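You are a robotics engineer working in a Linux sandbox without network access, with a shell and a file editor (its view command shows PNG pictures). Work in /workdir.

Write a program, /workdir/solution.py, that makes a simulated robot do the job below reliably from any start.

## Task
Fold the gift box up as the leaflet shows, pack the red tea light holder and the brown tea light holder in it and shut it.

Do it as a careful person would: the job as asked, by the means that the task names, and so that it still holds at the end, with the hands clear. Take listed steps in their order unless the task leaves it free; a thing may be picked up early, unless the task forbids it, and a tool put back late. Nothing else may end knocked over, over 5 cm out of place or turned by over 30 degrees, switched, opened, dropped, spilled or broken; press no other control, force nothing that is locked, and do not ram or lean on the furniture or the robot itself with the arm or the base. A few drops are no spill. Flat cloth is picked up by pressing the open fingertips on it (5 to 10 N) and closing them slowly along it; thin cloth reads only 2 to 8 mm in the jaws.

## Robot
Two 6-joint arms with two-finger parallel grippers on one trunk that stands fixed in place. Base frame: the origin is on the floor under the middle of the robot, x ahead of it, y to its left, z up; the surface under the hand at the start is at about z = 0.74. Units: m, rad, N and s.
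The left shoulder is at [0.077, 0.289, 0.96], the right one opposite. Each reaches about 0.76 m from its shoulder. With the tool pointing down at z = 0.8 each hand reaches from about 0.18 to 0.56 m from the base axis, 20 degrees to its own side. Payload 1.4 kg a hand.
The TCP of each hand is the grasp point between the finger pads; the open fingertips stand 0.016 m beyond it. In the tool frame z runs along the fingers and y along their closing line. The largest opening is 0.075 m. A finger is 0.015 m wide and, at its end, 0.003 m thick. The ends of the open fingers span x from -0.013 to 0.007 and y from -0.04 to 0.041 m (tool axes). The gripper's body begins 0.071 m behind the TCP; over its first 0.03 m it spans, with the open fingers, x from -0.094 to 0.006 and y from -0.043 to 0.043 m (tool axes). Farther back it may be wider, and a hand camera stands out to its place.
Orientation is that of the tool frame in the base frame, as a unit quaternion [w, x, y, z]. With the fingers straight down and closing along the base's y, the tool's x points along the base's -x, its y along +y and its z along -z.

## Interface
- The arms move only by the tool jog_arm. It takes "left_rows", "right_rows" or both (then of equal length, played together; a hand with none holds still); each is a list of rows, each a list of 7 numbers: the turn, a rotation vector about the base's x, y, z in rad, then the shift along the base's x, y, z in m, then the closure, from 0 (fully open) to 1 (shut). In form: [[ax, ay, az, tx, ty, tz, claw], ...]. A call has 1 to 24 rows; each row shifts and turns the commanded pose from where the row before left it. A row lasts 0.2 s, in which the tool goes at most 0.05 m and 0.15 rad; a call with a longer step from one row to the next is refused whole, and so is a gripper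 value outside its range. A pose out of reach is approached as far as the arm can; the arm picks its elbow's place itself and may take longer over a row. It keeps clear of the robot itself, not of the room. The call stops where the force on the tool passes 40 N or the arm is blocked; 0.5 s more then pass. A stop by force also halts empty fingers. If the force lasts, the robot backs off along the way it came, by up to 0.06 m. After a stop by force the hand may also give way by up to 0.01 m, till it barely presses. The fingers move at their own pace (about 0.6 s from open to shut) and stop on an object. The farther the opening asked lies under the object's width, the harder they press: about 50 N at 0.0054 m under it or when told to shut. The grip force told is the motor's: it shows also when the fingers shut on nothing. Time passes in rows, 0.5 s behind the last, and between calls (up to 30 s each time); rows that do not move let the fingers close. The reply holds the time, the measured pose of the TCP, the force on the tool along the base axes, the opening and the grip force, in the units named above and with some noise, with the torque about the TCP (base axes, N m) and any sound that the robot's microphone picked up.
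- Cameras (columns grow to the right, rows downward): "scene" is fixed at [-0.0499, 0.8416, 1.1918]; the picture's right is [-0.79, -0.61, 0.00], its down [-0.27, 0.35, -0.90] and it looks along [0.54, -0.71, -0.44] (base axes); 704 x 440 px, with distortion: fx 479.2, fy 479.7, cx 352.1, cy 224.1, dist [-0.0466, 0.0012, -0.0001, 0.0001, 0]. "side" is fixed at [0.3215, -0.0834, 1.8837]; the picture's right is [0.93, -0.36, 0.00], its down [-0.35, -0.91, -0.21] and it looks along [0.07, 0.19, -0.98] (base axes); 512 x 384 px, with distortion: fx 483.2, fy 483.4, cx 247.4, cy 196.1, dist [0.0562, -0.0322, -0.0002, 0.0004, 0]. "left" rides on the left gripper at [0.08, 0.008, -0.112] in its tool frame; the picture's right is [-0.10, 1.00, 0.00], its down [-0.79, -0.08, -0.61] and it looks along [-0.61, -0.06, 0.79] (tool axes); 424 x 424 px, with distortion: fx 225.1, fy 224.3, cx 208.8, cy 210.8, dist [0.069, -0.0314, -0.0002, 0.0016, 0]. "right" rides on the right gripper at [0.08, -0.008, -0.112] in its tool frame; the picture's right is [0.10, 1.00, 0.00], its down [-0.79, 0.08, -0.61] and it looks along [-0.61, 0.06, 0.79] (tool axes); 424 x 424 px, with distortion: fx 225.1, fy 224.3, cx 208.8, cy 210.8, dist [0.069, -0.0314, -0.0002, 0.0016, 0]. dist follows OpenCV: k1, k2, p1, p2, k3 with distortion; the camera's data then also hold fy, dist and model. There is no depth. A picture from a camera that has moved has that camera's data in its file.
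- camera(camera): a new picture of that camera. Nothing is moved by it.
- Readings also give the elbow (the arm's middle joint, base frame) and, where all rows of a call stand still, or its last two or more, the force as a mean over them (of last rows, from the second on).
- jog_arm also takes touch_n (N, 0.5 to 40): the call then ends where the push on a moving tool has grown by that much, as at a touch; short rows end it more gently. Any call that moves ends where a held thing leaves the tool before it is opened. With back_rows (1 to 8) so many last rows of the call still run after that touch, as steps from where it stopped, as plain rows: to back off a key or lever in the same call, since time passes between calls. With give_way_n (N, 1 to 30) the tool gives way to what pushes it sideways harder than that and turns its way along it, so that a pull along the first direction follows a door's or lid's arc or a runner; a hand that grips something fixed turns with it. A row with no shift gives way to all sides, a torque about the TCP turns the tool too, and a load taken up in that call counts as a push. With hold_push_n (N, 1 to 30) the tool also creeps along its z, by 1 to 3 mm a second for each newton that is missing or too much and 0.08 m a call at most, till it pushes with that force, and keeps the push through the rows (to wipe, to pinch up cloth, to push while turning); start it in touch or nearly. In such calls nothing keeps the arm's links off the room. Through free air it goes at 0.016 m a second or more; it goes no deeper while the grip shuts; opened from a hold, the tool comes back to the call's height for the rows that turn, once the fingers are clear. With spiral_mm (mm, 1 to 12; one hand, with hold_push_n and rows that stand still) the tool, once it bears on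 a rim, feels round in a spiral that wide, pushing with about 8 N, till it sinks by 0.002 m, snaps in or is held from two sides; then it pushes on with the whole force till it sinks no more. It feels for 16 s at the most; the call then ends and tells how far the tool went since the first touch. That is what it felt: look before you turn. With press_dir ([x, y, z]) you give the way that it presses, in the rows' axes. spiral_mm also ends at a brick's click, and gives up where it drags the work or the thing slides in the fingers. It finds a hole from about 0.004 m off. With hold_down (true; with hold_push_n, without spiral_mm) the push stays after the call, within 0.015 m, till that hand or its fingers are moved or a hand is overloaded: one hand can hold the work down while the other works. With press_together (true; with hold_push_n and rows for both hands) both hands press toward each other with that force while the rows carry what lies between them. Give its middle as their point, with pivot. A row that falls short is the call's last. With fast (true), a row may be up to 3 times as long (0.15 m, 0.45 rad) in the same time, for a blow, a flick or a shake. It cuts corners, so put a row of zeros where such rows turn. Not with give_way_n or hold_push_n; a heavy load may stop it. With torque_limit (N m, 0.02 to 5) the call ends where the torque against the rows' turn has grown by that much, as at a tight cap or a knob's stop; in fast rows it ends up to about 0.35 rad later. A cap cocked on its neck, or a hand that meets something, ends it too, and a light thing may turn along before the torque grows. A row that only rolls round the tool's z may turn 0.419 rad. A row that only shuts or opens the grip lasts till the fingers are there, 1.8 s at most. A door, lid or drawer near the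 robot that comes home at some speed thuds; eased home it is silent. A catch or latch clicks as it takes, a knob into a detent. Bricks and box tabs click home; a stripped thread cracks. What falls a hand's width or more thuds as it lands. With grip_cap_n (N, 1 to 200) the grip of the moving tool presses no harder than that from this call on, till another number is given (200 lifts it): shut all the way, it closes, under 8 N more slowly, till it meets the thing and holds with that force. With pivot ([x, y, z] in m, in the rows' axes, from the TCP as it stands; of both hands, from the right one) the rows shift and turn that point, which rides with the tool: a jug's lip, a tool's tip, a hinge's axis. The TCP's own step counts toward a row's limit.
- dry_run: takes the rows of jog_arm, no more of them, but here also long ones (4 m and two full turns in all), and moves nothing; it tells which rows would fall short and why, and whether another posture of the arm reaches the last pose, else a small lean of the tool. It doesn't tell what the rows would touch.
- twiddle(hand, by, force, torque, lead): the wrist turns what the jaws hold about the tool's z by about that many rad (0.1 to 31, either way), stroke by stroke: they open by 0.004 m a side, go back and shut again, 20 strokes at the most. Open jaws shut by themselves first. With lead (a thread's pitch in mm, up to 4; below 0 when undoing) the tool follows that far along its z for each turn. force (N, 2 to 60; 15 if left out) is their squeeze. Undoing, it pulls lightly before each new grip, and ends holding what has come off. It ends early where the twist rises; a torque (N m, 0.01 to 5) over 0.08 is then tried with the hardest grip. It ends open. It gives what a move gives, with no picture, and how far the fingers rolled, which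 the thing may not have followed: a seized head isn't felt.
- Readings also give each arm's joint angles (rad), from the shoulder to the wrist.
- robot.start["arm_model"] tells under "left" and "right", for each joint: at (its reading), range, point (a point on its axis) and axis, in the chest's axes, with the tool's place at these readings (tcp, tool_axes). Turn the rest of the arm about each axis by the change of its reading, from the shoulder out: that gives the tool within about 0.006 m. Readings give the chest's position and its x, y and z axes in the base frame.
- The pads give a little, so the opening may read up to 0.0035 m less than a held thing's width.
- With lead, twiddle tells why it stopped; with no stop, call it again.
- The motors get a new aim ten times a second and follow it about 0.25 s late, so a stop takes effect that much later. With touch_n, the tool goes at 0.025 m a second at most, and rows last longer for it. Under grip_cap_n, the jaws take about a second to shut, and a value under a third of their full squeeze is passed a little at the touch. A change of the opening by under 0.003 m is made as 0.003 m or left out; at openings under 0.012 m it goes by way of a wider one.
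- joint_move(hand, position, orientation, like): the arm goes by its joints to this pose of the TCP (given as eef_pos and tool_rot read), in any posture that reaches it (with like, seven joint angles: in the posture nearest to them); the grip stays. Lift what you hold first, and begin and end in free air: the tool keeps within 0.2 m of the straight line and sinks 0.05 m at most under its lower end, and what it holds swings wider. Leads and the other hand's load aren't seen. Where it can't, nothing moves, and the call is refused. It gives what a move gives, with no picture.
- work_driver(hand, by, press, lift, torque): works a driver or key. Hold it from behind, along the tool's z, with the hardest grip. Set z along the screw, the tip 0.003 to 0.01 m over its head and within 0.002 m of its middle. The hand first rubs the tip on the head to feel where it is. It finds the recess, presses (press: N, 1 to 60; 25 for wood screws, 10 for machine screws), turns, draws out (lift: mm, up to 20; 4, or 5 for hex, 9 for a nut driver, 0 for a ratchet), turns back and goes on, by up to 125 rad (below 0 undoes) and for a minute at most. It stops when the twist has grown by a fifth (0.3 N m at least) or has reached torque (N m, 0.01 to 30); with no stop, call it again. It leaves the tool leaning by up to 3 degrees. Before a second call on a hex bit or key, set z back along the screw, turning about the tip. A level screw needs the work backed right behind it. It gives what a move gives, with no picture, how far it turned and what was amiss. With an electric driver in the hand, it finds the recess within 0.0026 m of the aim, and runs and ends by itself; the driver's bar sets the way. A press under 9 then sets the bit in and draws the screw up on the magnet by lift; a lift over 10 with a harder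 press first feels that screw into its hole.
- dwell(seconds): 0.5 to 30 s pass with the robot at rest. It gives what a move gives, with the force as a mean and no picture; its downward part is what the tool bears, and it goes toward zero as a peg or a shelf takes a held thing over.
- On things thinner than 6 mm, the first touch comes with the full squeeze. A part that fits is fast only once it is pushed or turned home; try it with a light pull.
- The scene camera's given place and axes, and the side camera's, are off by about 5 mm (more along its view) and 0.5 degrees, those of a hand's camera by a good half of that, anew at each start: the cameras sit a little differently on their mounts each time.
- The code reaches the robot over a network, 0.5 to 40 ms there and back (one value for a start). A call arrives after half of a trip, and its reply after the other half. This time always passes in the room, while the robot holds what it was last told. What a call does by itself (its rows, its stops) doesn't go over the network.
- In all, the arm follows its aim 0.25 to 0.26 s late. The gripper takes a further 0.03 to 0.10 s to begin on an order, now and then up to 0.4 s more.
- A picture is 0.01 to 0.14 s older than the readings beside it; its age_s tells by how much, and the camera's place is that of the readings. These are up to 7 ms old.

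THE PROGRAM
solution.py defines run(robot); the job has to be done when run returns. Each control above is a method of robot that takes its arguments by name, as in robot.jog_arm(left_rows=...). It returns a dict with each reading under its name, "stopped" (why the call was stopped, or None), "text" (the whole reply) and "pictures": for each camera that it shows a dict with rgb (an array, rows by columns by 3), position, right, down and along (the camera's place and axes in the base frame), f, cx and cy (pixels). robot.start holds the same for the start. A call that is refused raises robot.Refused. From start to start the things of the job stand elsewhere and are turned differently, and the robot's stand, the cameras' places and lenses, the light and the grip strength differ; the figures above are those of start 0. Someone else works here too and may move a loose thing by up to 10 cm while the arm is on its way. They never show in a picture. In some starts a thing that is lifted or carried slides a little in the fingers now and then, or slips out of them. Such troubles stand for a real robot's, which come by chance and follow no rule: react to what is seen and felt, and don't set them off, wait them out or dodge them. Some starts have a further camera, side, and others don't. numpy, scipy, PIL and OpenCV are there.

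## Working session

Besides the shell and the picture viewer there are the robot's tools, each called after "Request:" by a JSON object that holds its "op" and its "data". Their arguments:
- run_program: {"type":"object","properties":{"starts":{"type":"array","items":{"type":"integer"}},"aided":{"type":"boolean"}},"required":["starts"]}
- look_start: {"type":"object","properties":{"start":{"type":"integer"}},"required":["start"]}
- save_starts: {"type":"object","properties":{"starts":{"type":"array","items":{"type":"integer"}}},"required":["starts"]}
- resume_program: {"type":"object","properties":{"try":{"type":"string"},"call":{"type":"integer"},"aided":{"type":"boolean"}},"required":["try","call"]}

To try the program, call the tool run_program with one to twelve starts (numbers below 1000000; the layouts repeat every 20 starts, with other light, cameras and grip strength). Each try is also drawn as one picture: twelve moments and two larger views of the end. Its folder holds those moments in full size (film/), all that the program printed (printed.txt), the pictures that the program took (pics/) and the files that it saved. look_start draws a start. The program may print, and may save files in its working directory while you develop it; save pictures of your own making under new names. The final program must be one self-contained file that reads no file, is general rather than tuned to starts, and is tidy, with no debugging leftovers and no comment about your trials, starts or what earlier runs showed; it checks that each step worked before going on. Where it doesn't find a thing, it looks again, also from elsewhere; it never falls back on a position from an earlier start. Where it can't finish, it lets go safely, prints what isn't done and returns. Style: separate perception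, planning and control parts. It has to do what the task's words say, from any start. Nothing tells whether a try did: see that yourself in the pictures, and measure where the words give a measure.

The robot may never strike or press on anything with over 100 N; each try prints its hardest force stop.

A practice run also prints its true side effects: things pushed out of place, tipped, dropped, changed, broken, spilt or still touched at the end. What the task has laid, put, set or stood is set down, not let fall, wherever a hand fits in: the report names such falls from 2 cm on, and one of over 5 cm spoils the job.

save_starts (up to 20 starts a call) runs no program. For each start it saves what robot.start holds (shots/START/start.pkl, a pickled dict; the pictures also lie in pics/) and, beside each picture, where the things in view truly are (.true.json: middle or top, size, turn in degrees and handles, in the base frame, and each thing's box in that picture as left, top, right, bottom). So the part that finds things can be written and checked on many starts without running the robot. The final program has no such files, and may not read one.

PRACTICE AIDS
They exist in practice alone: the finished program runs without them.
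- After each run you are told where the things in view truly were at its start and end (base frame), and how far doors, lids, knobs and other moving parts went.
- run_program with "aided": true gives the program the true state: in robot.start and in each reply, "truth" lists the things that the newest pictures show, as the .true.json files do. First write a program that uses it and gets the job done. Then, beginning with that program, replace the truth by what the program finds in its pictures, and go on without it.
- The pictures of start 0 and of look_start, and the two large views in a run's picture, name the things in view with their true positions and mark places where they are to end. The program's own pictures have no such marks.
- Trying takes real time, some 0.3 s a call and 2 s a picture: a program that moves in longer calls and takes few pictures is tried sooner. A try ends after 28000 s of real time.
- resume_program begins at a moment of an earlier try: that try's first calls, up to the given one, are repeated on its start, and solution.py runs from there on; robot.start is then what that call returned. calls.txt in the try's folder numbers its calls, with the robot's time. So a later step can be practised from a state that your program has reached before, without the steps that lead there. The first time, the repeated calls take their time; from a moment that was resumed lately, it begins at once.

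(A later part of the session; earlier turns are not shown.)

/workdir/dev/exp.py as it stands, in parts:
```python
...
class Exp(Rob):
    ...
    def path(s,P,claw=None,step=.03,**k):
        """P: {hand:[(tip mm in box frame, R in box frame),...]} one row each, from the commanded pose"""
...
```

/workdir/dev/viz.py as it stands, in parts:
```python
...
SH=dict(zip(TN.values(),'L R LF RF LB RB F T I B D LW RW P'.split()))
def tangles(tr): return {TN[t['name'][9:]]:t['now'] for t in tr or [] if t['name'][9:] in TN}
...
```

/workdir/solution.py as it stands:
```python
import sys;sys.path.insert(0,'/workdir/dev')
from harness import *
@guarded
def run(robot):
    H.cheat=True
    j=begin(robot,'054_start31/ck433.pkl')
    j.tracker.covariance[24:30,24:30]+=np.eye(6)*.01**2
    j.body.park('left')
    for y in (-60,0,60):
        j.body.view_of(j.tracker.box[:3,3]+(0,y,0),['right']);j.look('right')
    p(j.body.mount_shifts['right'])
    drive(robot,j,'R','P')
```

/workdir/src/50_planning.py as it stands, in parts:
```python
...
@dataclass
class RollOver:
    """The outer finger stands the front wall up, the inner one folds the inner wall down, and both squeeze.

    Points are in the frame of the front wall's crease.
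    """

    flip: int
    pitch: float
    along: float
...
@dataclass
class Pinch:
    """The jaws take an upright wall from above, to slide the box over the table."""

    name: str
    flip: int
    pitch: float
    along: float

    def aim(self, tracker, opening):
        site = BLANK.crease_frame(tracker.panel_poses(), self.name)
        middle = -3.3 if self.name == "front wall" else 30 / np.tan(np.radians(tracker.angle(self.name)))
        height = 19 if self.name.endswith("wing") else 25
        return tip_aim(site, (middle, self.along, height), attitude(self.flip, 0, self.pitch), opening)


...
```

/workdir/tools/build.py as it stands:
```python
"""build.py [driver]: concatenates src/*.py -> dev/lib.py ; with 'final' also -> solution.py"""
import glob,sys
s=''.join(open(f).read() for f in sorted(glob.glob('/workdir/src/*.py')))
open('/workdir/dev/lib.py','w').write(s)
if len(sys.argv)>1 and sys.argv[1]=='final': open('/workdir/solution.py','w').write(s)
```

```bash
cd /workdir; sed -i 's/for y in (-60,0,60)/for y in (-60,0)/' solution.py; python3 tools/build.py; cat src/70_job.py
```

```text
# ======================================================================================
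# The job
# ======================================================================================

def rest_angle(reached, held):
    """Where a crease comes to rest after having been bent to an angle and held there for a while."""
    return reached - (10 + 0.4 * reached) * (0.76 + 0.26 * np.exp(-held / 15))


class Job:
    """The steps of the job, each repeated until the cameras bear it out."""

    def __init__(self, robot):
        self.body = Body(robot)
        self.tracker, self.planner, self.room = self.body.tracker, self.body.planner, self.body.planner.room
        self.holders = {}
        self.eyes = []

    # ---- keeping track ---------------------------------------------------------------

    def survey(self):
        """Find the blank, the holders and all else on the table, and learn the arms' reading errors."""
        body, tracker, views = self.body, self.tracker, []
        for side, way in (("right", -1), ("left", 1)):
            for x, y in ((250, 60), (480, 60), (480, 340), (250, 420), (380, 540)):
                with suppress(Halted):
                    views.append(body.view_of((x, way * y, TABLE), [side]))
        tracker.expect_box(frame(origin=(340, 100, 0)), 30, 6)
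        tracker.expect_box(search_box(views, tracker.panel_poses(), 300, np.arange(-180, 180, 6)) @ tracker.box, 30, 6)
        showing = sorted((view for view in views if view.card.sum() > 4000), key=lambda view: -view.card.sum())
        if sum(tracker.observe(view, search=70) for view in showing) < 2:
            raise Unfinished("the blank was not found")
        for view in views:
            view.pose = tracker.camera_pose(view)
        seen = [holder for view in views for holder in find_holders(view, np.array([400, -50, TABLE]), 400)]
        for holder in sorted(seen, key=lambda holder: holder.clarity):
            self.holders[holder.colour] = holder
        self.room.survey(views, tracker.panel_poses(), list(self.holders.values()))
        note("survey", self.room.front, *[holder.foot for holder in self.holders.values()])

    def look(self, side):
        """Bring the estimate up to date from a hand's camera; halts if the box is not where it was."""
        tracker, before = self.tracker, self.tracker.box
        view = self.body.view(side)
        if not tracker.observe(view) and overlap(view, tracker.panel_poses()) < 0.8:
            raise Halted("the box was not recognised")
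        if np.linalg.norm(tracker.box[:3, 3] - before[:3, 3]) > 20:
            raise Halted("the box has moved")

    def find_box(self):
        """Search for the box from above, from one place after another."""
        tracker = self.tracker
        for shift in ((0, 0, 0), (60, -60, 0), (-60, 60, 0), (60, 90, 0), (-60, -90, 0)):
            tracker.loosen(40, 12, [name for name in BLANK.names[1:] if tracker.angle(name) > 5], 3)
            with suppress(Halted):
                view = self.body.view_of(tracker.box[:3, 3] + shift, distances=(380, 430, 330))
                if tracker.observe(view, search=130) and overlap(view, tracker.panel_poses()) > 0.75:
                    return
        raise Unfinished("the box was lost from sight")

    def inspect(self, *names):
        """Look at some panels from a place that suits them."""
        body = self.body
        plan = inspection_plan(self.planner, names, body.lenses, {side: body.pose(side) for side in SIDES}, self.eyes)
        if plan.side is None:
            raise Halted("no place to look from")
        body.park(other(plan.side))
        body.travel(plan.side, plan.work.aims[0])
        self.eyes.append(place(plan.work.aims[0].pose, CAMERA))
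        self.look(plan.side)

    def review(self, *names):
        """Take a first look at panels that have just been moved."""
        self.eyes = []
        self.inspect(*names)

    def measure(self, *names):
        """The angles of some panels, as two or more different views show them."""
        while len(self.eyes) < 2 + (max(map(self.tracker.doubt, names)) > 1.5):
            self.inspect(*names)
        return [self.tracker.angle(name) for name in names]

    def persist(self, what, done, attempt, tries):
        """Repeat an attempt until it is done, starting afresh after any hitch."""
        for left in range(tries, -1, -1):
            try:
                if done():
                    return
                if left:
                    attempt()
            except Halted as hitch:
                note("HITCH", hitch)
                for side in SIDES:
                    self.body.let_go(side)
                self.find_box()
        raise Unfinished(what)

    def check_grip(self, side):
        if not 1.2 < self.body.opening(side) < 14:
            raise Halted("the jaws missed the card")

    # ---- making room -----------------------------------------------------------------

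    def site(self, name):
        return BLANK.crease_frame(self.tracker.panel_poses(), name)

    def slide(self, motion, plan):
        """Take the box by a wall and slide it over the table."""
        body, tracker, side, pinch = self.body, self.tracker, plan.side, plan.work.choice
        goal = motion @ tracker.box
        note("slide", side, pinch, goal[:2, 3], np.degrees(np.arctan2(goal[1, 0], goal[0, 0])), plan.merit)
        body.park(other(side))
        body.travel(side, plan.work.aims[0])
        self.look(side)
        body.settle(side, pinch.aim(tracker, 34).raised(35))
        body.settle(side, pinch.aim(tracker, 34), 8)
        held, motion = pinch.aim(tracker, 0), goal @ inverse(tracker.box)
        free = pinch.aim(tracker, 34).moved(motion)
        body.move(side, [held] * 6, grip=30)
        self.check_grip(side)
        aims = [held.raised(2).moved(part) for part in part_way(tracker.box, motion, np.linspace(0, 1, 9))]
        tracker.expect_box(goal, 6, 4)
        body.move(side, aims, 14)
        body.glide(side, [free, free, free, free.raised(60)], 12)
        self.review("floor")

    def arrange(self, ways, ample=0.5):
        """Plan a step, after sliding the box to where the arms have more room for it if need be."""
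        plan = self.planner.choose(*ways())
        for _ in range(2):
            move = plan.merit < ample and relocation(self.planner, *ways(), max(plan.merit + 0.15, -1))
            if not move:
                break
            self.slide(*move)
            plan = self.planner.choose(*ways())
        if plan.side is None:
            raise Unfinished("the arms have no room")
        note("plan", plan.side, plan.merit, plan.work.choice, plan.help and (plan.help.choice or place(inverse(self.tracker.box) @ plan.help.aims[1].pose, Z * TIP_Z)))
        return plan

    def take_up(self, plan):
        """Pin the blank down with the helping hand and bring the working one into place."""
        body, side, before = self.body, other(plan.side), self.tracker.box
        body.travel(side, plan.help.aims[0])
        self.look(side)
        aim = plan.help.aims[1].moved(self.tracker.box @ inverse(before))
        body.settle(side, aim.raised(10))
        body.move(side, [replace(aim, force=-3 * Z)], 5)
        body.move(side, [aim], 9)
        body.travel(plan.side, plan.work.aims[0], make_way=False)
        self.look(plan.side)

    def unpin(self, side):
        self.body.glide(side, [self.body.here(side).raised(25)], 12)

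    # ---- folding with one hand -------------------------------------------------------

    def bend(self, name):
        return self.tracker.angle(name) + self.tracker.angle("inner wall") * (name == "wall top")

    def stroke(self, side, name, stroke, goal, hold):
        """Swing a panel towards an angle with one hand and let it go again; tells how far it went, if it did."""
        body, tracker, site, start = self.body, self.tracker, self.site(name), self.bend(name)
        inset, roll, angle, held = stroke.inset(start), stroke.first_roll(start), start, 0
        steep, press = start > stroke.STEEP, stroke.press
        touch = stroke.aim(site, inset, roll, OPEN, 3)
        body.settle(side, touch.raised(10))
        try:
            body.move(side, [touch], 5)
            body.move(side, [stroke.aim(site, inset, roll, OPEN, press)], 9)
            body.move(side, [stroke.aim(site, inset, roll, stroke.gap(inset, roll, start), press, 2,
                                        0 if steep else 6)], grip=16 if steep else 13)
            inset = -place(inverse(site) @ body.pose(side), fingertip(-stroke.flip, body.opening(side)))[0]
            note("grip", inset, body.opening(side))
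            aims = []
            for roll, angle in stroke.course(inset, start, goal):
                aims.append(stroke.aim(site, inset, roll, stroke.gap(inset, roll, angle), press, 3, 1 if steep else 6))
            body.move(side, aims, 12)
            note("top", angle, aims[-1].opening)
            held = hold if angle > goal - 1 else 0
            body.wait(held)
            body.move(side, [stroke.aim(site, inset, roll * 0.7, min(body.opening(side) + 25, OPEN), 12),
                             stroke.aim(site, inset, 0, OPEN, 8)], 12)
            body.glide(side, [stroke.aim(site, inset, 0, OPEN).raised(45)], 15)
            halted = False
        except Halted:
            body.let_go(side)
            halted = True
        tracker.expect_angle(name, max(rest_angle(angle, held), start) - start + tracker.angle(name), 10)
        tracker.loosen(4 + 8 * halted, 1.5 + 2 * halted, moving_with(name)[1:], 7 if angle > 110 and "side" in name else 1.5)
        self.review(name)
        return None if halted else angle

    def fold_up(self, name, low, goal, hold=25):
        """Crease a panel, by bending it towards a goal, until it rests at `low` degrees or more."""
        body, plan, setbacks = self.body, Plan(), []

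        def attempt():
            nonlocal goal, plan
            if plan.side is None or not self.planner.still_fits(plan, name):
                plan = self.arrange(lambda: (stroke_options(self.planner, name, setbacks), None))
            body.park(other(plan.side))
            body.travel(plan.side, plan.work.choice.key_aims(self.site(name))[0])
            self.look(plan.side)
            start = self.bend(name)
            reached = self.stroke(plan.side, name, plan.work.choice, *((goal, hold) if start > 48 else (min(goal, 125), 0)))
            if reached and reached > goal - 1:
                goal += np.clip((low + 3 - self.bend(name)) / 0.7, 0, 12)
            elif self.bend(name) < start + 3:
                setbacks.append(plan.work.choice)
                plan = Plan()

        def done():
            return self.bend(name) >= low - 3 and self.measure(name) and self.bend(name) >= low

        self.persist(f"the {name} is not folded", done, attempt, 20)

    # ---- folding with both hands -----------------------------------------------------

    def twist(self, side, twist, hold):
        body, tracker = self.body, self.tracker
        poses, start = tracker.panel_poses(), tracker.angle(twist.name)
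        rest = rest_angle(twist.limit, hold)
        body.settle(side, twist.aim(poses, start, 30).raised(25))
        body.settle(side, twist.aim(poses, start, 30), 8)
        body.move(side, [twist.aim(poses, start, 0)] * 7, grip=15)
        note("grip")
        self.check_grip(side)
        tracker.expect_angle(twist.name, (start + rest) / 2, 25)
        body.move(side, [twist.aim(poses, angle, 0) for angle in np.linspace(start, twist.limit, 16)], 12)
        note("turned", twist.limit)
        body.wait(hold)
        body.move(side, [twist.aim(poses, angle, 0) for angle in np.linspace(twist.limit, rest, 6)[1:]], 12)
        tracker.expect_angle(twist.name, rest, 8)
        tracker.loosen(1, 0.5, [BLANK.panels[twist.name].parent], 2)
        free = twist.aim(poses, rest, 22)
        body.glide(side, [free, free, free, free.raised(50)], 12)

    def fold_ear(self, name, low=78, high=90):
        tracker, hold = self.tracker, 15
        goal = brentq(lambda a: rest_angle(a, hold) - (low + high) / 2, 0, 200)
        spots = [(x, y, abs(y) / 1200) for x in (-50, 0, 50) for y in (-165, -105, -45, 45, 105, 180)]

        def attempt():
            nonlocal goal
            plan = self.arrange(lambda: (twist_options(self.planner, name, goal), pin_options(self.planner, spots, 9)))
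            twist = plan.work.choice
            self.take_up(plan)
            self.twist(plan.side, twist, hold * (twist.limit == goal))
            self.unpin(other(plan.side))
            self.review(name)
            if twist.limit == goal:
                goal += np.clip(((low + high) / 2 - tracker.angle(name)) / 0.7, 0, 12)

        def done():
            return tracker.angle(name) >= low - 3 and self.measure(name)[0] >= low

        self.persist(f"the {name} is not folded in", done, attempt, 6)

    def roll_over(self):
        """Stand the front wall up and fold the inner wall over the ears until its tabs click home."""
        body, tracker = self.body, self.tracker
        spots = [(x, y, y / 400) for x in (-35, 0, 35) for y in (20, 40, 58)]
        plan = self.arrange(lambda: (roll_over_options(self.planner), pin_options(self.planner, spots, 20)))
        side, fold = plan.side, plan.work.choice
        self.take_up(plan)
        site, start = self.site("front wall"), tracker.angle("front wall")
        first = fold.raising(site, start, back_off=10)
        body.settle(side, first.backed(30))
        body.settle(side, first, 8)
        note("start")
        tracker.expect_angle("front wall", 45, 15)
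        tracker.loosen(3, 1, ["wall top", "inner wall"], 8)
        for angle in [*np.linspace(start, 93, 7)[1:], 93]:
            body.servo({side: fold.raising(site, angle)}, 10, 4)
            note("raised", angle)
        for aim in fold.folding(site):
            body.servo({side: aim}, 11, 4, grip=40)
            note("fold")
        clicks = body.clicks
        for opening in (26, 22, 20):
            body.move(side, [fold.aim(site, (HALF_CARD, 14), 0, opening, (-3, -8))] * 3, grip=60)
            note("down")
            height = place(inverse(site) @ body.pose(side), Z * TIP_Z)[2]
            body.move(side, [fold.aim(site, (HALF_CARD, height), 0, 0.0, (-3, 0))] * 6)
            note("squeezed")
            if body.opening(side) < 11 and height < 25:
                break
        free = fold.aim(site, (11, 20), 0, 30)
        body.glide(side, [free, free, free.raised(60)], 12)
        self.unpin(other(side))
        note("clicks", body.clicks - clicks)
        if body.clicks > clicks:
            for name, angle in (("front wall", 89), ("wall top", 83), ("inner wall", 97)):
                tracker.expect_angle(name, angle, 1.5)
        tracker.loosen(0, 0, ["near front ear", "far front ear", "near side", "far side"], 4)
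        self.review("front wall", "inner wall")

    def front_locked(self):
        return self.bend("wall top") > 165 and self.tracker.angle("front wall") > 80

    def elevation(self):
        return self.tracker.angle("back wall") + self.tracker.angle("lid")

    def lift_lid(self, side, swing):
        body, tracker, start, rest = self.body, self.tracker, self.elevation(), 14
        body.settle(side, swing.lifting(tracker, start, 26).backed(32))
        body.settle(side, swing.lifting(tracker, start, 26), 8)
        body.move(side, [swing.lifting(tracker, start, 0)] * 6, grip=30)
        self.check_grip(side)
        up, down = ([swing.lifting(tracker, a, 0) for a in np.linspace(*ends)]
                    for ends in ((start, swing.LIFT, 8), (swing.LIFT, rest, 5)))
        free = swing.lifting(tracker, rest, 45)
        tracker.expect_angle("back wall", rest, 5)
        tracker.expect_angle("lid", 0, 3)
        body.move(side, up, 12)
        body.wait(4)
        note("lifted")
        body.move(side, down, 12)
        body.glide(side, [free, free, free, Aim(free.backed(50).pose, OPEN)], 12)
        self.look(side)

    def push_lid_up(self, side, swing):
        body, tracker = self.body, self.tracker
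        aims = swing.pushing(self.site("back wall"), self.elevation())
        body.glide(side, [aims[0].raised(75)])
        body.settle(side, aims[0], 12)
        tracker.expect_angle("back wall", 44, 10)
        tracker.expect_angle("lid", 8, 4)
        body.move(side, aims[1:], 10)
        note("pushed")
        body.wait(12)
        back = rotate(tracker.box[:3, :3], Y)
        body.glide(side, [aims[-1].moved(frame(origin=back * 175 - Z * 15)),
                          aims[-1].moved(frame(origin=back * 200 + Z * 50))], 14)

    def raise_back(self):
        tracker, planner = self.tracker, self.planner
        spots = [(x, y, abs(y + 20) / 300) for x in (-35, 0, 35) for y in (-35, -22, -10)]
        plan = self.arrange(lambda: (swing_options(planner), planner.rate_card_room(
            pin_options(planner, spots, 20, (0, 11, 22, 34)), poses=posed(tracker, back_wall=90, lid=14))), 0.3)
        self.take_up(plan)
        if self.elevation() < 9:
            self.lift_lid(plan.side, plan.work.choice)
        if self.elevation() >= 9:
            self.push_lid_up(plan.side, plan.work.choice)
        self.unpin(other(plan.side))
        self.review("back wall", "lid")

    # ---- packing ---------------------------------------------------------------------

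    def in_box(self, holder):
        x, y, _ = place(inverse(self.tracker.box), holder.foot)
        return abs(x) < 60 and abs(y) < 55

    def spot_holder(self, colour, view, reach):
        """Bring a holder's place up to date from a view; tells whether it is seen there."""
        near = self.holders[colour].foot if colour in self.holders else np.array([400, -100, TABLE])
        seen = [holder for holder in find_holders(view, near, reach) if holder.colour == colour]
        if seen:
            self.holders[colour] = min(seen, key=lambda holder: np.linalg.norm(holder.foot - near))
        return bool(seen)

    def find_holder(self, colour):
        """Look for a holder where it last was, then all over the table."""
        last = [self.holders[colour].foot] if colour in self.holders else []
        for target in last + [self.tracker.box[:3, 3]] + list(product((270, 500), (-150, -350, 100, 350), [TABLE])):
            with suppress(Halted):
                if self.spot_holder(colour, self.body.view_of(target, distances=(330, 380, 430)), 400):
                    return
        raise Unfinished(f"the {colour} tea light holder was not found")

    def others(self, colour):
        return [holder for holder in self.holders.values() if holder.colour != colour]

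    def carry_holder(self, colour, plan):
        """Pick a holder up and set it down as planned."""
        body, side, pick, put = self.body, plan.side, plan.work.choice, plan.help.choice
        note("carry", side, plan.merit, pick, put)
        body.park(other(side))
        box = self.tracker.box
        if self.in_box(Holder(colour, put.foot, 0)):
            body.travel(side, put.aim(OPEN).raised(put.HOVER))
            self.look(side)
            put.foot = place(self.tracker.box @ inverse(box), put.foot)
        body.travel(side, pick.aim(OPEN).raised(pick.HOVER))
        for height in (pick.HOVER, 35):
            body.settle(side, pick.aim(OPEN).raised(height))
            if not self.spot_holder(colour, body.view(side), 60):
                return
            note("holder", self.holders[colour].foot - pick.foot)
            if np.linalg.norm(self.holders[colour].foot - pick.foot) > 30:
                return
            pick.foot = self.holders[colour].foot
        body.settle(side, pick.aim(OPEN).raised(25))
        body.move(side, [pick.aim(OPEN, 3)], 6)
        note("down")
        body.move(side, [pick.aim(40, 1)] * 6, grip=30)
        note("gripped")
        if not 2 * HOLDER_RADIUS - 6 < body.opening(side) < 2 * HOLDER_RADIUS + 3:
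            return body.let_go(side)
        body.glide(side, [pick.aim(40).raised(pick.HOVER)], 15)
        body.travel(side, put.aim(40).raised(put.HOVER), make_way=False)
        body.settle(side, put.aim(40).raised(60))
        body.settle(side, put.aim(40).raised(12), 12)
        body.move(side, [put.aim(40, 4)], 5)
        note("set")
        self.holders[colour].foot = put.foot
        loose = put.aim(put.LOOSE)
        body.glide(side, [replace(loose, force=-2 * Z)] * 3 + [loose.raised(put.HOVER)], 12)

    def pack(self, colour):
        planner = self.planner

        def attempt():
            foot, others = self.holders[colour].foot, self.others(colour)
            self.room.furnish(others)
            inside = box_spots(self.tracker, others)
            plan = carry_plan(planner, foot, inside)
            if plan.merit < 0.3:
                onward = [(spot, 1 - carry_plan(planner, spot, inside[::3]).merit)
                          for spot, _ in sorted(table_spots(planner), key=lambda spot: spot[1])[:24:3]]
                relay = carry_plan(planner, foot, [spot for spot in onward if spot[1] < 1])
                plan = relay if relay.merit > plan.merit + 0.1 else plan
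            if plan.side is None:
                raise Unfinished(f"the {colour} tea light holder is out of reach")
            self.carry_holder(colour, plan)

        def done():
            self.find_holder(colour)
            self.room.furnish(list(self.holders.values()))
            return self.in_box(self.holders[colour])

        self.persist(f"the {colour} tea light holder is not in the box", done, attempt, 7)

    # ---- shutting --------------------------------------------------------------------

    def lower_lid(self, plan):
        """Swing the lid down until its flap stands just above the front wall."""
        body, rear, front, straddle, tuck = self.body, plan.side, other(plan.side), plan.work.choice, plan.help.choice
        body.park(rear)
        body.travel(front, plan.help.aims[0])
        self.look(front)
        site = self.site("back wall")
        body.settle(front, tuck.stop(site, 0, 10), 10)
        body.move(front, [tuck.stop(site)])
        body.travel(rear, straddle.behind(site), make_way=False)
        self.look(rear)
        site = self.site("back wall")
        self.tracker.expect_angle("back wall", 60, 10)
        self.tracker.expect_angle("lid", 50, 15)
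        for gape in (110, 90, 75, 60, 45, 35, 25):
            body.move_together({front: [tuck.stop(site, 2)], rear: [straddle.on_lid(site, gape, 3)]}, 10)
            both("gape", gape)
        body.wait(8)
        backing = straddle.on_lid(site, 13, 2, 0.0)
        body.move(rear, [replace(backing, opening=backing.opening - 6)] * 3)
        both("backed")
        body.glide(front, [body.here(front).backed(25), tuck.on_flap(site, 25, 60, 0, 22)], 12)
        self.tracker.expect_angle("back wall", 86, 2)
        self.tracker.expect_angle("lid", 72, 5)
        self.tracker.loosen(4, 1.5, ["flap"], 2)
        self.look(front)

    def tuck_flap(self, plan):
        """Push the flap in over the front wall and press the lid down after it."""
        body, rear, front, tuck = self.body, plan.side, other(plan.side), plan.help.choice
        site, gape = self.site("back wall"), 180 - self.elevation()
        hold = replace(body.here(rear), point=plan.work.aims[-1].point)
        body.settle(front, tuck.on_flap(site, gape, 60, 0, 6), 8)
        for angle in (70, 85, 100, 114, 114):
            body.servo({rear: hold, front: tuck.on_flap(site, gape - 2, angle)}, 6)
            both("push", gape, angle)
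        for share in (0.35, 0.7, 1, 1, 1):
            low = hold.raised(-share * (gape - 5))
            body.servo({rear: low, front: tuck.on_flap(site, gape - 2 - share * (gape - 18), 114 - 5 * share)}, 11)
            both("down", share)
        body.glide(front, [body.here(front).backed(45)], 8)
        for depth in (6, 10):
            body.servo({rear: low.raised(-depth)}, 8)
            both("press", depth)
        body.wait(10)
        free = Aim(body.pose(rear), OPEN)
        body.glide(rear, [free, free, free.raised(70)])

    def shut(self):
        tracker, planner = self.tracker, self.planner
        plan = self.arrange(lambda: (straddle_options(planner), tuck_options(planner)))
        self.lower_lid(plan)
        self.tuck_flap(plan)
        for name, angle, spread in (("back wall", 87, 2), ("lid", 90, 3), ("flap", 89, 2)):
            tracker.expect_angle(name, angle, spread)
        tracker.loosen(3, 1)
        self.review("lid")

    def steps(self):
        """The whole job, step by step, each with what it achieves."""
        tracker, planner = self.tracker, self.planner
        yield self.survey
        for name in sorted(("near side", "far side"), key=lambda n: -planner.choose(stroke_options(planner, n)).merit):
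            yield lambda: self.fold_up(name, 81, 146)
        for name in ("near front ear", "far front ear", "near back ear", "far back ear"):
            yield lambda: self.fold_ear(name)
        yield lambda: self.fold_up("wall top", 75, 160)
        yield lambda: self.fold_up("front wall", 28, 88)
        yield lambda: self.persist("the front wall is not locked", self.front_locked, self.roll_over, 4)
        for name in ("far wing", "near wing"):
            yield lambda: self.fold_up(name, 91, 157)
        yield lambda: self.fold_up("flap", 58, 114, 5)
        yield lambda: self.persist("the back wall is not up", lambda: self.elevation() > 38, self.raise_back, 4)
        for colour in ("red", "brown"):
            yield lambda: self.pack(colour)
        yield lambda: self.persist("the lid is not shut", lambda: self.elevation() > 172, self.shut, 4)
```

Request:
{"op": "resume_program", "data": {"try": "054_start31", "call": 433, "aided": true}}

```text
start 31: the program ran to its end; ended at 1257 s after 208 calls; force stops 0; side effects: none; picture: runs/059_start31/film.png
truly, at the start (base frame, m): gift box middle [0.389, 0.175, 0.741], turned 4.0 degrees; tea light holder middle [0.292, -0.126, 0.749], turned 93.0 degrees; gift box inside top [0.389, 0.177, 0.743], turned 4.0 degrees; tea light holder middle [0.441, -0.125, 0.749], turned 115.0 degrees; gift box left side middle [0.279, 0.168, 0.741], turned to 0.0 degrees (shut 90.0, open 0.0); gift box back wall middle [0.382, 0.281, 0.741], turned to -0.0 degrees (shut 90.0, open 0.0); gift box front wall middle [0.397, 0.07, 0.741], turned to -0.0 degrees (shut 90.0, open 0.0); maple band middle [0.325, -0.243, 0.746], turned -90.0 degrees; gift box left back ear middle [0.272, 0.273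, 0.741], turned to 0.0 degrees (shut 90.0, open 0.0); gift box left front ear middle [0.286, 0.06, 0.741], turned to -0.0 degrees (shut 90.0, open 0.0); gift box wall top middle [0.399, 0.042, 0.741], turned to -0.0 degrees (shut 90.0, open 0.0); gift box right side middle [0.5, 0.183, 0.741], turned to 0.0 degrees (shut 90.0, open 0.0); gift box inner wall middle [0.4, 0.016, 0.741], turned to 0.0 degrees (shut 90.0, open 0.0); mill head middle [0.435, -0.243, 0.759], turned -90.0 degrees; gift box right back ear middle [0.492, 0.288, 0.741], turned to 0.0 degrees (shut 90.0, open 0.0); gift box right front ear middle [0.507, 0.076, 0.741], turned to -0.0 degrees (shut 90.0, open 0.0)
truly, at the end (base frame, m): gift box middle [0.387, 0.135, 0.742], turned 0.0 degrees; tea light holder middle [0.292, -0.126, 0.749], turned 93.0 degrees; gift box inside top [0.387, 0.137, 0.743], turned 0.0 degrees; tea light holder middle [0.441, -0.125, 0.749], turned 115.0 degrees; gift box right back ear middle [0.447, 0.217, 0.766], turned to 82.4 degrees (shut 90.0, open 0.0); gift box back wall middle [0.386, 0.241, 0.742], turned to -0.0 degrees (shut 90.0, open 0.0); gift box left back ear middle [0.326, 0.216, 0.766], turned to 82.7 degrees (shut 90.0, open 0.0); gift box right lid wing middle [0.466, 0.345, 0.76], turned to 94.0 degrees (shut 90.0, open 0.0); gift box lid middle [0.386, 0.341, 0.741], turned to 0.0 degrees (shut 90.0, open 0.0); gift box left lid wing middle [0.305, 0.344, 0.76], turned to 94.0 degrees (shut 90.0, open 0.0); gift box lid flap middle [0.385, 0.427, 0.759], turned to 63.0 degrees (shut 90.0, open 0.0); gift box right side middle [0.474, 0.136, 0.766], turned to 88.4 degrees (shut 90.0, open 0.0); gift box left side middle [0.3, 0.135, 0.766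], turned to 88.4 degrees (shut 90.0, open 0.0); gift box inner wall middle [0.387, 0.074, 0.783], turned to 53.2 degrees (shut 90.0, open 0.0); gift box leaflet middle [0.629, 0.222, 0.887], turned -88.0 degrees; gift box wall top middle [0.387, 0.049, 0.791], turned to 67.9 degrees (shut 90.0, open 0.0)
truly, parts that move: gift box left side turns from 90 (shut) to 0 (open) degrees: 0 at the start, 0 to 91.7 on the way, 88.4 at the end; gift box back wall turns from 90 (shut) to 0 (open) degrees: -0 at the start, -0.3 to 0.3 on the way, -0 at the end; gift box front wall turns from 90 (shut) to 0 (open) degrees: -0 at the start, -0 to 91.6 on the way, 84.5 at the end; gift box left back ear turns from 90 (shut) to 0 (open) degrees: 0 at the start, 0 to 82.9 on the way, 82.7 at the end; gift box left front ear turns from 90 (shut) to 0 (open) degrees: -0 at the start, -0 to 106.7 on the way, 89.1 at the end; gift box wall top turns from 90 (shut) to 0 (open) degrees: -0 at the start, -0 to 98.4 on the way, 67.9 at the end; gift box right side turns from 90 (shut) to 0 (open) degrees: 0 at the start, 0 to 91.7 on the way, 88.4 at the end; gift box inner wall turns from 90 (shut) to 0 (open) degrees: 0 at the start, 0 to 110 on the way, 53.2 at the end
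```

```bash
cd /workdir; cat tools/k; tools/k - 433 530 | head -70; ls runs/059_start31 | tr '\n' ' '
```

```text
#!/bin/bash
# k [RUN] [from] [to] : shorter log of the last run, without the finished walls
R=${1:-$(ls /workdir/runs | tail -1)}; [ "$R" = - ] && R=$(ls /workdir/runs | tail -1)
W=400 /workdir/tools/l $R $2 $3 | sed -E 's/ [LR][BF]?(8[0-9]|9[0-2])\??\b//g; s/\? / /g; s/\?//g; s/; the commanded pose is now the measured one//; s/\(the readings are from after the stop\)//; s/stopped in //; s/ F\[0 0 0\]//; s/length=[0-9.]*, //;' | cut -c1-${W:-150}
437 look r q0.91/0.95 j[-3 -6 1] err [-8 0 0]
440 look r q0.95/0.93 j[-4 -1 3] err [-8 1 0]
[array([-2. , -0.8, 7.8]), array([-2.3, -0.9, 7.8]), array([-2.2, -0.8, 7.9]), array([-2.2, -0.9, 7.9])]
440 slide left Pinch(name='near side', -1, p0, a0) [330. 131.] 0.0 0.6 | r [-130.4 -71. 280.5] f13 w75 | F34 T82 I5
444 look l q0.85/0.99 j[0 2 1] err [-9 0 0]
452 look l q0.87/0.98 j[0 -4 -3] err [-8 -2 0]
452 plan right 0.7 RollOver(-1, p12, a0, r-42) [0. 54.8 4. ] | l [3.8 -23.8 129.6] f2 w74 | F33 T82 I5
454 look l q0.90/0.96 j[-1 0 4] err [-8 -2 0]
460 look r q0.85/0.97 j[5 -2 -1] err [-8 -1 0]
464 start | r [-0.2 -120.8 15.7] f5 w75 | F33 T82 I5
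465 raised 43.0 | r [-0.2 -110.5 20.6] F[0 2 0] f3 w75 | F43 T82 I5
466 raised 53.0 | r [-0.3 -105.6 21.9] F[0 2 0] f3 w75 | F48 T82 I5
467 raised 63.0 | r [-0.6 -102.8 22.4] F[0 3 1] f4 w75 | F52 T82 I5
468 raised 73.0 | r [-0.5 -96.3 26.3] F[-1 3 2] f4 w70 | F66 T82 I5
469 raised 83.0 | r [-0.4 -92. 27.9] F[-1 4 2] f5 w64 | F75 T80 I5
470 raised 93.0 | r [-0.1 -85.2 29.2] F[-1 6 1] f7 w59 | F87 LF102 T73 I5 RF101
471 raised 93 | r [-0. -82.7 29.5] F[0 7 1] f5 w59 | F92 LF106 T70 I5 RF106
472 fold | r [-0.6 -81.9 29.6] F[0 7 1] f6 w50 | F92 LF106 T70 I5 RF106
473 fold | r [-0.8 -82.9 33. ] F[-1 6 -1] f9 w46 | F91 LF106 T71 I9 RF106
474 fold | r [-1.6 -82.2 41. ] F[-1 6 -4] f18 w41 | F91 LF106 T72 I14 RF106
475 fold | r [-1. -81.1 42.2] F[-1 6 -9] f14 w39 | F91 LF107 T80 I16 RF107
476 fold | r [-1.6 -79.9 42.9] F[-1 6 -15] f21 w34 | F91 LF106 T78 I24 RF106
477 fold | r [-1.7 -78.7 43. ] F[-2 8 -21] f21 w25 | F91 LF105 T81 I27 RF105
478 fold | r [-2. -76. 43.4] F[-1 9 -24] f26 w22 | F91 LF104 T80 I31 RF104
479 down | r [0.7 -80.7 37.4] F[0 4 -15] f16 w28 | F91 LF99 T86 I31 RF99
480 squeezed | r [0.9 -75.5 34.4] F[0 2 0] f5 w13 | F90 T98 I58
481 down | r [3. -82.8 19.3] F[0 4 -11] f10 w22 | F90 T98 I57
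482 squeezed | r [3.3 -74.6 19.3] F[0 2 -1] f4 w15 | F90 T79 I87
483 down | r [4.9 -81.3 8. ] F[0 3 -7] f7 w22 | F90 T87 I74
484 squeezed | r [5.4 -77.6 8.4] F[-1 2 -1] f5 w9 | F90 T70 I110
486 clicks 0 | l [-4.1 59.7 25.2] f4 w0 | F90 T70 I108
491 look l q0.85/0.96 j[2 -6 -3] F90~0(90) T70~0(70) I108~0(108)~0(88)~0(90)~0(88)~0(90) err [-7 0 2]
491 === MARK R t 944 F90 T70 I108 (334, 139, 0, -1.0, 0)
491 plan left 1.0 Stroke(-1, p0, a0, r38, press=20.0) None | l [2.9 11.7 130.3] f4 w75 | F90 T70 I108
493 look l q0.88/0.99 j[0 0 2] err [-8 0 1]
498 grip 21.7 64.7 | l [59.6 217.7 -0.4] F[-2 0 -21] f20 w65 | F90 T70 I108
499 top 53.6 49.0 | l [62.9 219.6 -0.9] F[-4 1 -18] f19 w50 | F90 T70 I108 RW50
504 look l q0.95/0.97 j[2 2 -2] RW24~0(24) err [-8 -1 0]
506 look l q0.90/0.99 j[0 -3 2] err [-8 0 1]
511 grip 32.0 67.9 | l [50.7 218.2 0. ] F[-2 0 -20] f22 w68 | F90 T70 I108 RW25
512 top 101.8 37.1 | l [45.9 218.5 -4.5] F[-2 0 -21] f22 w34 | F90 T70 I108 RW112
517 look l q0.88/0.98 j[-1 1 -2] RW54~0(54) err [-6 0 1]
519 look l q0.91/0.99 j[0 -3 0] err [-6 1 1]
524 grip 43.5 67.3 | l [38.5 216.8 -0.8] F[-2 1 -19] f20 w67 | F90 T70 I108 RW54
525 top 157.0 18.4 | l [36.2 217.6 -2.4] F[-2 0 -20] f21 w18 | F90 T70 I108 RW157
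wall 160 clock 1257.1 n 641
calls.txt ck491.pkl ck533.pkl ck598.pkl ck640.pkl film film.png look437.jpg look440.jpg look444.jpg look452.jpg look454.jpg look460.jpg look491.jpg look493.jpg look504.jpg look506.jpg look517.jpg look519.jpg look531.jpg look533.jpg look535.jpg look542.jpg look544.jpg look555.jpg look557.jpg look568.jpg look570.jpg look582.jpg look584.jpg look596.jpg look598.jpg look600.jpg look611.jpg look613.jpg look624.jpg look626.jpg look638.jpg look640.jpg looks.pkl out.txt pics printed.txt snap641.jpg solution.py 
```

```bash
cd /workdir; ls runs | tail -24 | tr '\n' ' '; tail -25 runs/039*/out.txt | cut -c1-220; grep -n "I[0-9]" runs/059_start31/out.txt | awk '{print $1,$2,$3}' | head -0; tools/k - 525 641 | grep -E "top|MARK|HALT|HITCH|plan" | cut -c1-130
```

```text
042_start15 043_start15 044_start15 045_start15 046_start15 047_start15 048_start10 049_start20 049_start23 049_start25 049_start28 049_start34 049_start38 050_start31 050_start35 051_start31 052_start31 053_start31 054_start31 055_start31 056_start31 057_start31 058_start31 059_start31 354 right 0.5 RollOver(flip=-1, pitch=12, along=-20, roll=-42) [-0.  54.8  4. ] | l [-42.6 519.9 189.5] F[ 0  0 -2] w75 | L79 I8 T76 LF83 F30 RF83 R82
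356   look l q0.84 jump [4 1 5]  box [339   8] 6 (340, 10, 0, 6.0, 0)
363   look r q0.81 jump [ 1  1 -3]  box [339  10] 7 (340, 10, 0, 6.0, 0)
365 start | r [ -19.5 -126.9   20.8] F[0 0 0] w74 | L79 I8 T76 LF83 F30 RF83 R82
366 raised | r [-21.3 -80.3  38.3] F[ 0  7 -1] w75 | L80 I8 T61 LF108 F92 RF109 R82
367 fold | r [-21.3 -79.6  37.9] F[1 7 1] w49 | L81 I8 T61 LF109 F93 RF113 R82
368 fold | r [-21.2 -79.8  34.9] F[ 0  3 -4] w46 | L83 I14 T64 LF110 F92 RF110 R83
369 fold | r [-20.8 -81.9  43. ] F[ -1   3 -12] w43 | L84 I19 T66 LF110 F92 RF110 R84
370 fold | r [-19.3 -81.2  39.8] F[ -1   1 -12] w37 | L92 I18 T85 LF107 F91 RF107 R92
371 fold | r [-19.1 -79.4  40.4] F[ -1   1 -13] w33 | L92 I31 T79 LF105 F91 RF105 R92
372 fold | r [-19.2 -82.1  29.6] F[-1  0 -7] w20 | L90 I52 T98 LF90 F90 RF91 R90
373 fold | r [-19.1 -78.6  28.9] F[-1  0 -7] w16 | L90 I60 T97 LF90 F90 RF90 R90
374 down | r [-18.4 -81.9   6.4] F[ 0  2 -5] w26 | L90 I61 T97 LF90 F89 RF90 R90
375 squeezed ['stopped', 'text', 'clock', "right joints allow a turn about the tool's z of", 'chest position', 'chest axes', 'truth', 'pictures'] 8.6 | r [-18.3 -77.1   7.5] F[0 2 0] w9 | L88 I108 T73 LF90 F90 RF90 R88
377 done | l [-4.5 61.4 24.8] F[0 0 0] w0 | L89 I97 T82 LF90 F89 RF90 R89 [(376, 'heard', 'click, click')]
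378   look r q0.91 jump [1 0 0]  box [333  15] 6 (334, 15, 0, 6.0, 0)
378 === MARK rolled t 785.1
wall 26 clock 785.1 n 378
525 top 157.0 18.4 | l [36.2 217.6 -2.4] F[-2 0 -20] f21 w18 | F90 T70 I108 RW157
533 === MARK W1 t 1040 F89 T72 I101 RW94 (332, 139, 1, 0.0, 0)
542 plan left 1.0 Stroke(1, p0, a0, r38, press=20.0) None | l [7.6 -21.3 131.9] f3 w74 | F89 T73 I100 RW94
550 top 52.3 48.1 | l [-68.7 214.1 3.4] F[4 0 -20] f24 w50 | F89 T73 I100 LW50 RW94
562 HALT row 17 (left hand): the held thing left the tool | l [-70.9 211.4 12.8] f1 w42 | F89 T74 I97 LW47 RW94
577 top 125.0 27.9 | l [-52.5 214.1 5. ] F[3 0 -20] f22 w27 | F89 T76 I94 LW125 RW94
590 top 157.0 18.1 | l [-43.9 214.1 4.6] F[3 0 -22] f21 w17 | F89 T78 I60 LW157 RW94
598 === MARK W2 t 1191 F84 T72 I57 LW94 RW94 (387, 133, 1, 0.0, 0)
598 plan left 0.9 Stroke(1, p-12, a0, r38, press=20.0) None | l [-46.7 63.7 124.8] f4 w75 | F84 T72 I57 LW94 RW94
606 top 56.6 50.4 | l [-0.1 259.4 3. ] F[1 -2 -20] f20 w52 | F84 T72 I57 LW94 P54 RW94
619 top 101.2 36.6 | l [-0.5 247.3 3.1] F[2 0 -23] f26 w37 | F84 T72 I57 LW94 P108 RW94
632 top 114.0 41.0 | l [-0.4 237.1 3.4] F[2 -1 -22] f22 w41 | F84 T72 I57 LW94 P110 RW94
640 === MARK P t 1257 F84 T68 I53 LW94 P63 RW94 (387, 135, 1, 0.0, 0)
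```

```bash
cd /workdir; python3 - <<'E'
import re
s=open('src/50_planning.py').read()
i=s.index('class RollOver');j=s.index('class Pinch')
print(s[i-11:j])
E
cat src/60_control.py
```

```text
@dataclass
class RollOver:
    """The outer finger stands the front wall up, the inner one folds the inner wall down, and both squeeze.

    Points are in the frame of the front wall's crease.
    """

    flip: int
    pitch: float
    along: float
    roll: float

    def aim(self, site, tip, roll, opening, force=(0, 0)):
        """The aim that has the outer fingertip at a point."""
        return tip_aim(site, (tip[0], self.along, tip[1]), attitude(self.flip, roll, self.pitch), opening,
                       self.flip, (force[0], 0, force[1]))

    def raising(self, site, angle, push=0.0, back_off=0.0):
        """The aim that holds the wall at an angle: first on the finger's flat, then on its tip."""
        slope = self.roll + 90
        if angle < slope:
            tip = polar(50.5, angle + 3) - 18 * polar(1, slope)
        else:
            tip = polar(np.interp(angle, (slope, 90), (33, 30)), angle) + polar(HALF_CARD, angle - 90)
        opening = np.interp(angle, (60, 95), (OPEN, 58))
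        return self.aim(site, np.maximum(tip + (back_off, 0), (0, 2)), self.roll, opening, polar(push, angle + 90))

    def folding(self, site):
        steps = ((30, self.roll, 50), (31, -27, 46), (30, -13, 41), (27, -3, 37), (24, 0, 30), (20, 0, 20), (18, 0, 10))
        return [self.aim(site, (0, height), roll, opening) for height, roll, opening in steps]


def roll_over_options(planner):
    site = BLANK.crease_frame(planner.tracker.panel_poses(), "front wall")
    start, options = planner.tracker.angle("front wall"), []
    for flip, pitch, along, roll in product((1, -1), (0, -12, 12, -24, 24), (20, 0, 40), (-42, -36)):
        fold = RollOver(flip, pitch, along * flip, roll)
        first = fold.raising(site, start, back_off=10)
        aims = [first.raised(70), first.backed(30), first, fold.raising(site, 90, 8), *fold.folding(site)[2::2]]
        options.append(Option(fold, aims, abs(pitch) / 100 + abs(along - 20) / 400 + (roll + 42) / 40))
    return planner.rate_card_room(options, moving_with("front wall") + ["near front ear", "far front ear"])


@dataclass



# ======================================================================================
# Control
# ======================================================================================

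class Halted(Exception):
    """The robot stopped a move or could not follow it."""


class Body:
    """Moves the arms to aims and takes pictures, keeping the tracker in step."""

    def __init__(self, robot):
        self.robot, self.reply = robot, robot.start
        self.arms = {side: Arm(robot.start["arm_model"][side], robot.start["chest position"]) for side in SIDES}
        self.tracker = Tracker(self.arms)
        self.planner = Planner(self.tracker)
        self.command = {side: self.read_pose(side) for side in SIDES}
        self.wanted_opening = {side: OPEN for side in SIDES}
        self.mount_shifts = {side: [] for side in SIDES}
        self.table_colours = {side: [] for side in SIDES}
        self.lenses = {}
        self.clicks = 0

    def read_pose(self, side):
        w, x, y, z = self.reply[side + "_tool_rot"]
        return frame(Rotation.from_quat([x, y, z, w]).as_matrix(), 1000 * np.array(self.reply[side + "_eef_pos"]))

    def reading(self, side):
        """The joint angles as read, less what the links give under the present load."""
        q, aimed = self.arms[side].solve(np.array([self.read_pose(side), self.command[side]]))
        if np.isnan(q).any():
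            return np.array(self.reply[side + "_joint angles"])[Arm.JOINTS]
        return q - Arm.FLEX * np.nan_to_num(aimed - q)

    def opening(self, side):
        return 1000 * self.reply[side + "_gripper_width"]

    def pose(self, side):
        return self.tracker.hand_pose(side, self.reading(side))

    def here(self, side):
        return Aim(self.pose(side), self.wanted_opening[side])

    def force(self, side, point):
        """The force that a point of the tool exerts, judged by how far the joints trail their aim."""
        arm, q = self.arms[side], self.reading(side)
        torque = Arm.STIFFNESS * (arm.solve(self.command[side]) - q) / (1 + Arm.FLEX)
        weight = 1 / np.array([0.4, 0.7, 0.5, 0.06, 0.06, 0.08])
        leverage = arm.leverage(q, place(arm.pose(q), point))
        return np.linalg.lstsq(leverage * weight[:, None], np.nan_to_num(torque) * weight, rcond=None)[0]

    def _rows(self, paths, step):
        """Rows for each hand that take it through its aims, in step with the other hand."""
        goals = {side: self.arms[side].pose(self.planner.joints(side, aims)[1]) for side, aims in paths.items()}
        if np.isnan(list(goals.values())).any():
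            raise Halted("an aim is out of reach")
        rows = {side: [] for side in paths}
        for k in range(len(next(iter(paths.values())))):
            ways = {side: np.r_[rotation_vector(goals[side][k, :3, :3] @ self.command[side][:3, :3].T),
                                (goals[side][k, :3, 3] - self.command[side][:3, 3]) / 1000] for side in paths}
            count = 1 + int(max(max(np.linalg.norm(way[:3]) / 0.14, np.linalg.norm(way[3:]) * 1000 / step)
                                for way in ways.values()))
            for side, aims in paths.items():
                for opening in np.linspace(self.wanted_opening[side], aims[k].opening, count + 1)[1:]:
                    rows[side].append(np.r_[ways[side] / count, np.clip(1 - opening / OPEN, 0, 1)].tolist())
                self.command[side], self.wanted_opening[side] = goals[side][k], aims[k].opening
        return rows

    def move_together(self, paths, step=8.0, grip=None):
        """Take hands through their aims, by at most `step` a row, with the grip limited to `grip` newtons."""
        rows = self._rows(paths, step)
        options = {} if grip is None else {"grip_cap_n": grip}
        for first in range(0, len(next(iter(rows.values()))), 24):
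            self.reply = self.robot.jog_arm(**{side + "_rows": rows[side][first:first + 24] for side in rows}, **options)
            self.clicks += self.reply.get("heard", "").count("click")
            trouble = self.reply["stopped"] or next((v for k, v in self.reply.items() if "reach" in k), None)
            if trouble:
                self.command.update({side: self.read_pose(side) for side in paths})
                raise Halted(trouble)

    def move(self, side, aims, step=8.0, grip=None):
        self.move_together({side: aims}, step, grip)

    def servo(self, aims, limit, step=6.0, grip=None):
        """Go to an aim with each hand, leading it by what it now trails, up to about `limit` newtons."""
        paths = {}
        for side, aim in aims.items():
            arm, reading = self.arms[side], self.reading(side)
            most = limit * np.linalg.norm(arm.leverage(reading, place(arm.pose(reading), aim.point)), axis=1)
            lead = np.clip(arm.solve(self.command[side]) - reading, -most / Arm.STIFFNESS, most / Arm.STIFFNESS)
            pose = self.tracker.hand_pose(side, self.tracker.joints_for(side, aim.pose)[1] + lead)
            paths[side] = [Aim(pose, aim.opening, point=aim.point)]
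        self.move_together(paths, step, grip)

    def glide(self, side, aims, step=20.0):
        """Move through free air; the next move then starts from where the hand has truly come to rest."""
        self.move(side, aims, step)
        self.command[side] = self.read_pose(side)

    def settle(self, side, aim, step=20.0):
        """Go through free air to an aim and correct what the joints' friction leaves."""
        for _ in range(3):
            self.glide(side, [aim], step)
            if np.linalg.norm(place(self.pose(side), aim.point) - place(aim.pose, aim.point)) < 2.0:
                break

    def rise(self, side, height=75.0):
        """Lift a hand straight up until its fingertips are that high above the table."""
        here = self.here(side)
        lowest = carry(here.pose, fingertip(np.array([-1, 1]), self.opening(side)))[:, 2].min()
        if lowest < TABLE + height - 8:
            self.glide(side, [here.raised(TABLE + height - lowest)])

    def _route(self, side, aim):
        second, arm = other(side), self.arms[other(side)]
        joints = np.array([self.reading(second), arm.solve(self.command[second])])
        spheres = arm.spheres(np.where(np.isnan(joints), joints[0], joints), self.opening(second))
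        opening = max(aim.opening, self.opening(side))
        return self.planner.route(side, self.reading(side), aim, opening, spheres.reshape(-1, 3))

    def travel(self, side, aim, make_way=True):
        """Go through free air to an aim, if need be after sending the other arm out of the way."""
        for attempt in range(3):
            try:
                self.rise(side)
                route, room = self._route(side, aim)
                if make_way and (room < 0.6 or attempt):
                    self.park(other(side))
                    route, room = self._route(side, aim)
                if room > 0:
                    return self.glide(side, route, 45.0)
            except Halted:
                pass
        raise Halted("no free way")

    def wait(self, seconds):
        if seconds >= 0.5:
            self.reply = self.robot.dwell(seconds=float(min(seconds, 30)))

    def view(self, side):
        """A new picture from a hand's camera."""
        picture, second = self.robot.camera(camera=side)["pictures"][side], other(side)
        view = HandView(picture, side, self.reading(side), self.read_pose(side))
        shifts, colours = self.mount_shifts[side], self.table_colours[side]
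        if self.opening(side) > OPEN - 0.5 and len(shifts) < 7 and self.pose(side)[2, 3] > TABLE + 50:
            shifts += [shift for shift in [mount_shift(view)] if shift is not None]
        if shifts:
            view.mount = frame(origin=np.median(shifts, 0)) @ view.mount
        view.pose = self.tracker.camera_pose(view)
        view.hide_own_hand(self.opening(side))
        if side not in self.lenses:
            self.lenses[side] = deepcopy(view)
        true = self.reading(second) + self.tracker.state[Tracker.OFFSETS[second]]
        view.hide_spheres(self.arms[second].spheres(true, self.opening(second)), SPHERE_RADII)
        if len(colours) < 5:
            colours.append(view.table_colour())
        view.classify(np.median(colours, 0))
        return view

    def view_of(self, target, sides=SIDES, **where):
        """A picture of a point of the table from above."""
        options = self.planner.rate_card_room(viewing_options(np.array(target, float), **where), spare=2)
        plan = self.planner.choose(options, sides=sides)
        if plan.side is None:
            raise Halted("no place to look from")
        self.travel(plan.side, plan.work.aims[0])
        return self.view(plan.side)

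    def park(self, side):
        way = 1 if side == "left" else -1
        aim = tip_aim(np.eye(4), (235, way * 520, 925), spin(Z, way * 55 + 90) @ attitude(1), OPEN)
        if np.linalg.norm(aim.pose[:3, 3] - self.pose(side)[:3, 3]) > 30:
            self.travel(side, aim, make_way=False)

    def let_go(self, side):
        """Ease a hand off whatever it touches, open it a little and lift it clear."""
        for _ in range(3):
            try:
                self.command[side] = self.read_pose(side)
                loose = Aim(self.pose(side), min(max(self.opening(side) + 12, self.wanted_opening[side]), OPEN))
                self.glide(side, [loose] * 4 + [loose.backed(12)], 8)
                self.rise(side)
                return self.glide(side, [Aim(self.pose(side), OPEN)] * 3)
            except Halted:
                pass
```

```bash
cd /workdir; sed -n 480,487p runs/059_start31/calls.txt | cut -c1-200; grep -n "def tangles" -A8 dev/viz.py; cat > solution.py <<'E'
import sys;sys.path.insert(0,'/workdir/dev')
from harness import *
def run(robot):
    def show(tag,r):
        t=tangles(r.get('truth'));print(tag,' '.join(f'{SH[k]}{v:.1f}' for k,v in t.items() if SH[k] in 'F T I LF RF L R'.split()),'w',r['right_gripper_width'],r['right_grasp_force'],r.get('heard',''))
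    show('start',robot.start)
    for cap in (40,25,15,8,4,2):
        show(cap,robot.jog_arm(right_rows=[[0,0,0,0,0,0,1]]*4,grip_cap_n=cap))
    show('open',robot.jog_arm(right_rows=[[0,0,0,0,0,0,.8]]*4))
E
tools/k - 555 590 | cut -c1-150
```

```text
480 915.4 s jog_arm
481 918.2 s jog_arm
482 920.7 s jog_arm
483 923.2 s jog_arm
484 925.5 s jog_arm
485 927.8 s jog_arm
486 929.7 s jog_arm
487 935.5 s jog_arm
5:def tangles(tr): return {TN[t['name'][9:]]:t['now'] for t in tr or [] if t['name'][9:] in TN}
6-def overlay(view,poses,z=2,mask=True):
7-    im=view.rgb.copy()
8-    if mask: im[view.usable==0]=im[view.usable==0]*.6+(0,0,60)
9-    im=cv2.resize(im.astype(np.uint8)[...,::-1],None,fx=z,fy=z,interpolation=cv2.INTER_CUBIC).copy()
10-    e=Edges(view,poses);f,_=e.match(2.)
11-    for p,k,o in zip(e.pixel,e.kind,f):
12-        c=[(0,255,0),(255,255,0),(255,0,255),(255,128,0),(0,255,255)][k] if o else (0,0,255)
13-        cv2.circle(im,tuple(int(x) for x in (p+.5)*z),1,c,-1)
[array([-2. , -0.8, 7.8]), array([-2.3, -0.9, 7.8]), array([-2.2, -0.8, 7.9]), array([-2.2, -0.9, 7.9])]
555 look l q0.91/0.97 j[0 4 0] LW21~0(21) err [-7 -1 1]
557 look l q0.91/0.99 j[0 -3 0] err [-7 0 1]
561 grip 28.3 64.7 | l [-52.8 215.6 0.9] F[2 0 -19] f19 w65 | F89 T74 I97 LW21 RW94
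562 HALT row 17 (left hand): the held thing left the tool | l [-70.9 211.4 12.8] f1 w42 | F89 T74 I97 LW47 RW94
568 look l q0.94/0.98 j[0 1 -1] LW46~0(46) err [-8 -1 1]
570 look l q0.90/0.99 j[1 -2 0] err [-10 0 0]
576 grip 33.3 67.3 | l [-48.8 214.6 0.4] F[3 0 -20] f19 w67 | F89 T76 I94 LW46 RW94
577 top 125.0 27.9 | l [-52.5 214.1 5. ] F[3 0 -20] f22 w27 | F89 T76 I94 LW125 RW94
582 look l q0.81/0.99 j[3 2 -2] LW64~0(64) err [-12 -1 0]
584 look l q0.91/0.99 j[-1 -3 1] err [-12 0 0]
589 grip 42.6 65.5 | l [-40.3 214.7 -0.1] F[3 0 -21] f20 w66 | F89 T78 I91 LW64 RW94
590 top 157.0 18.1 | l [-43.9 214.1 4.6] F[3 0 -22] f21 w17 | F89 T78 I60 LW157 RW94
wall 160 clock 1257.1 n 641
```

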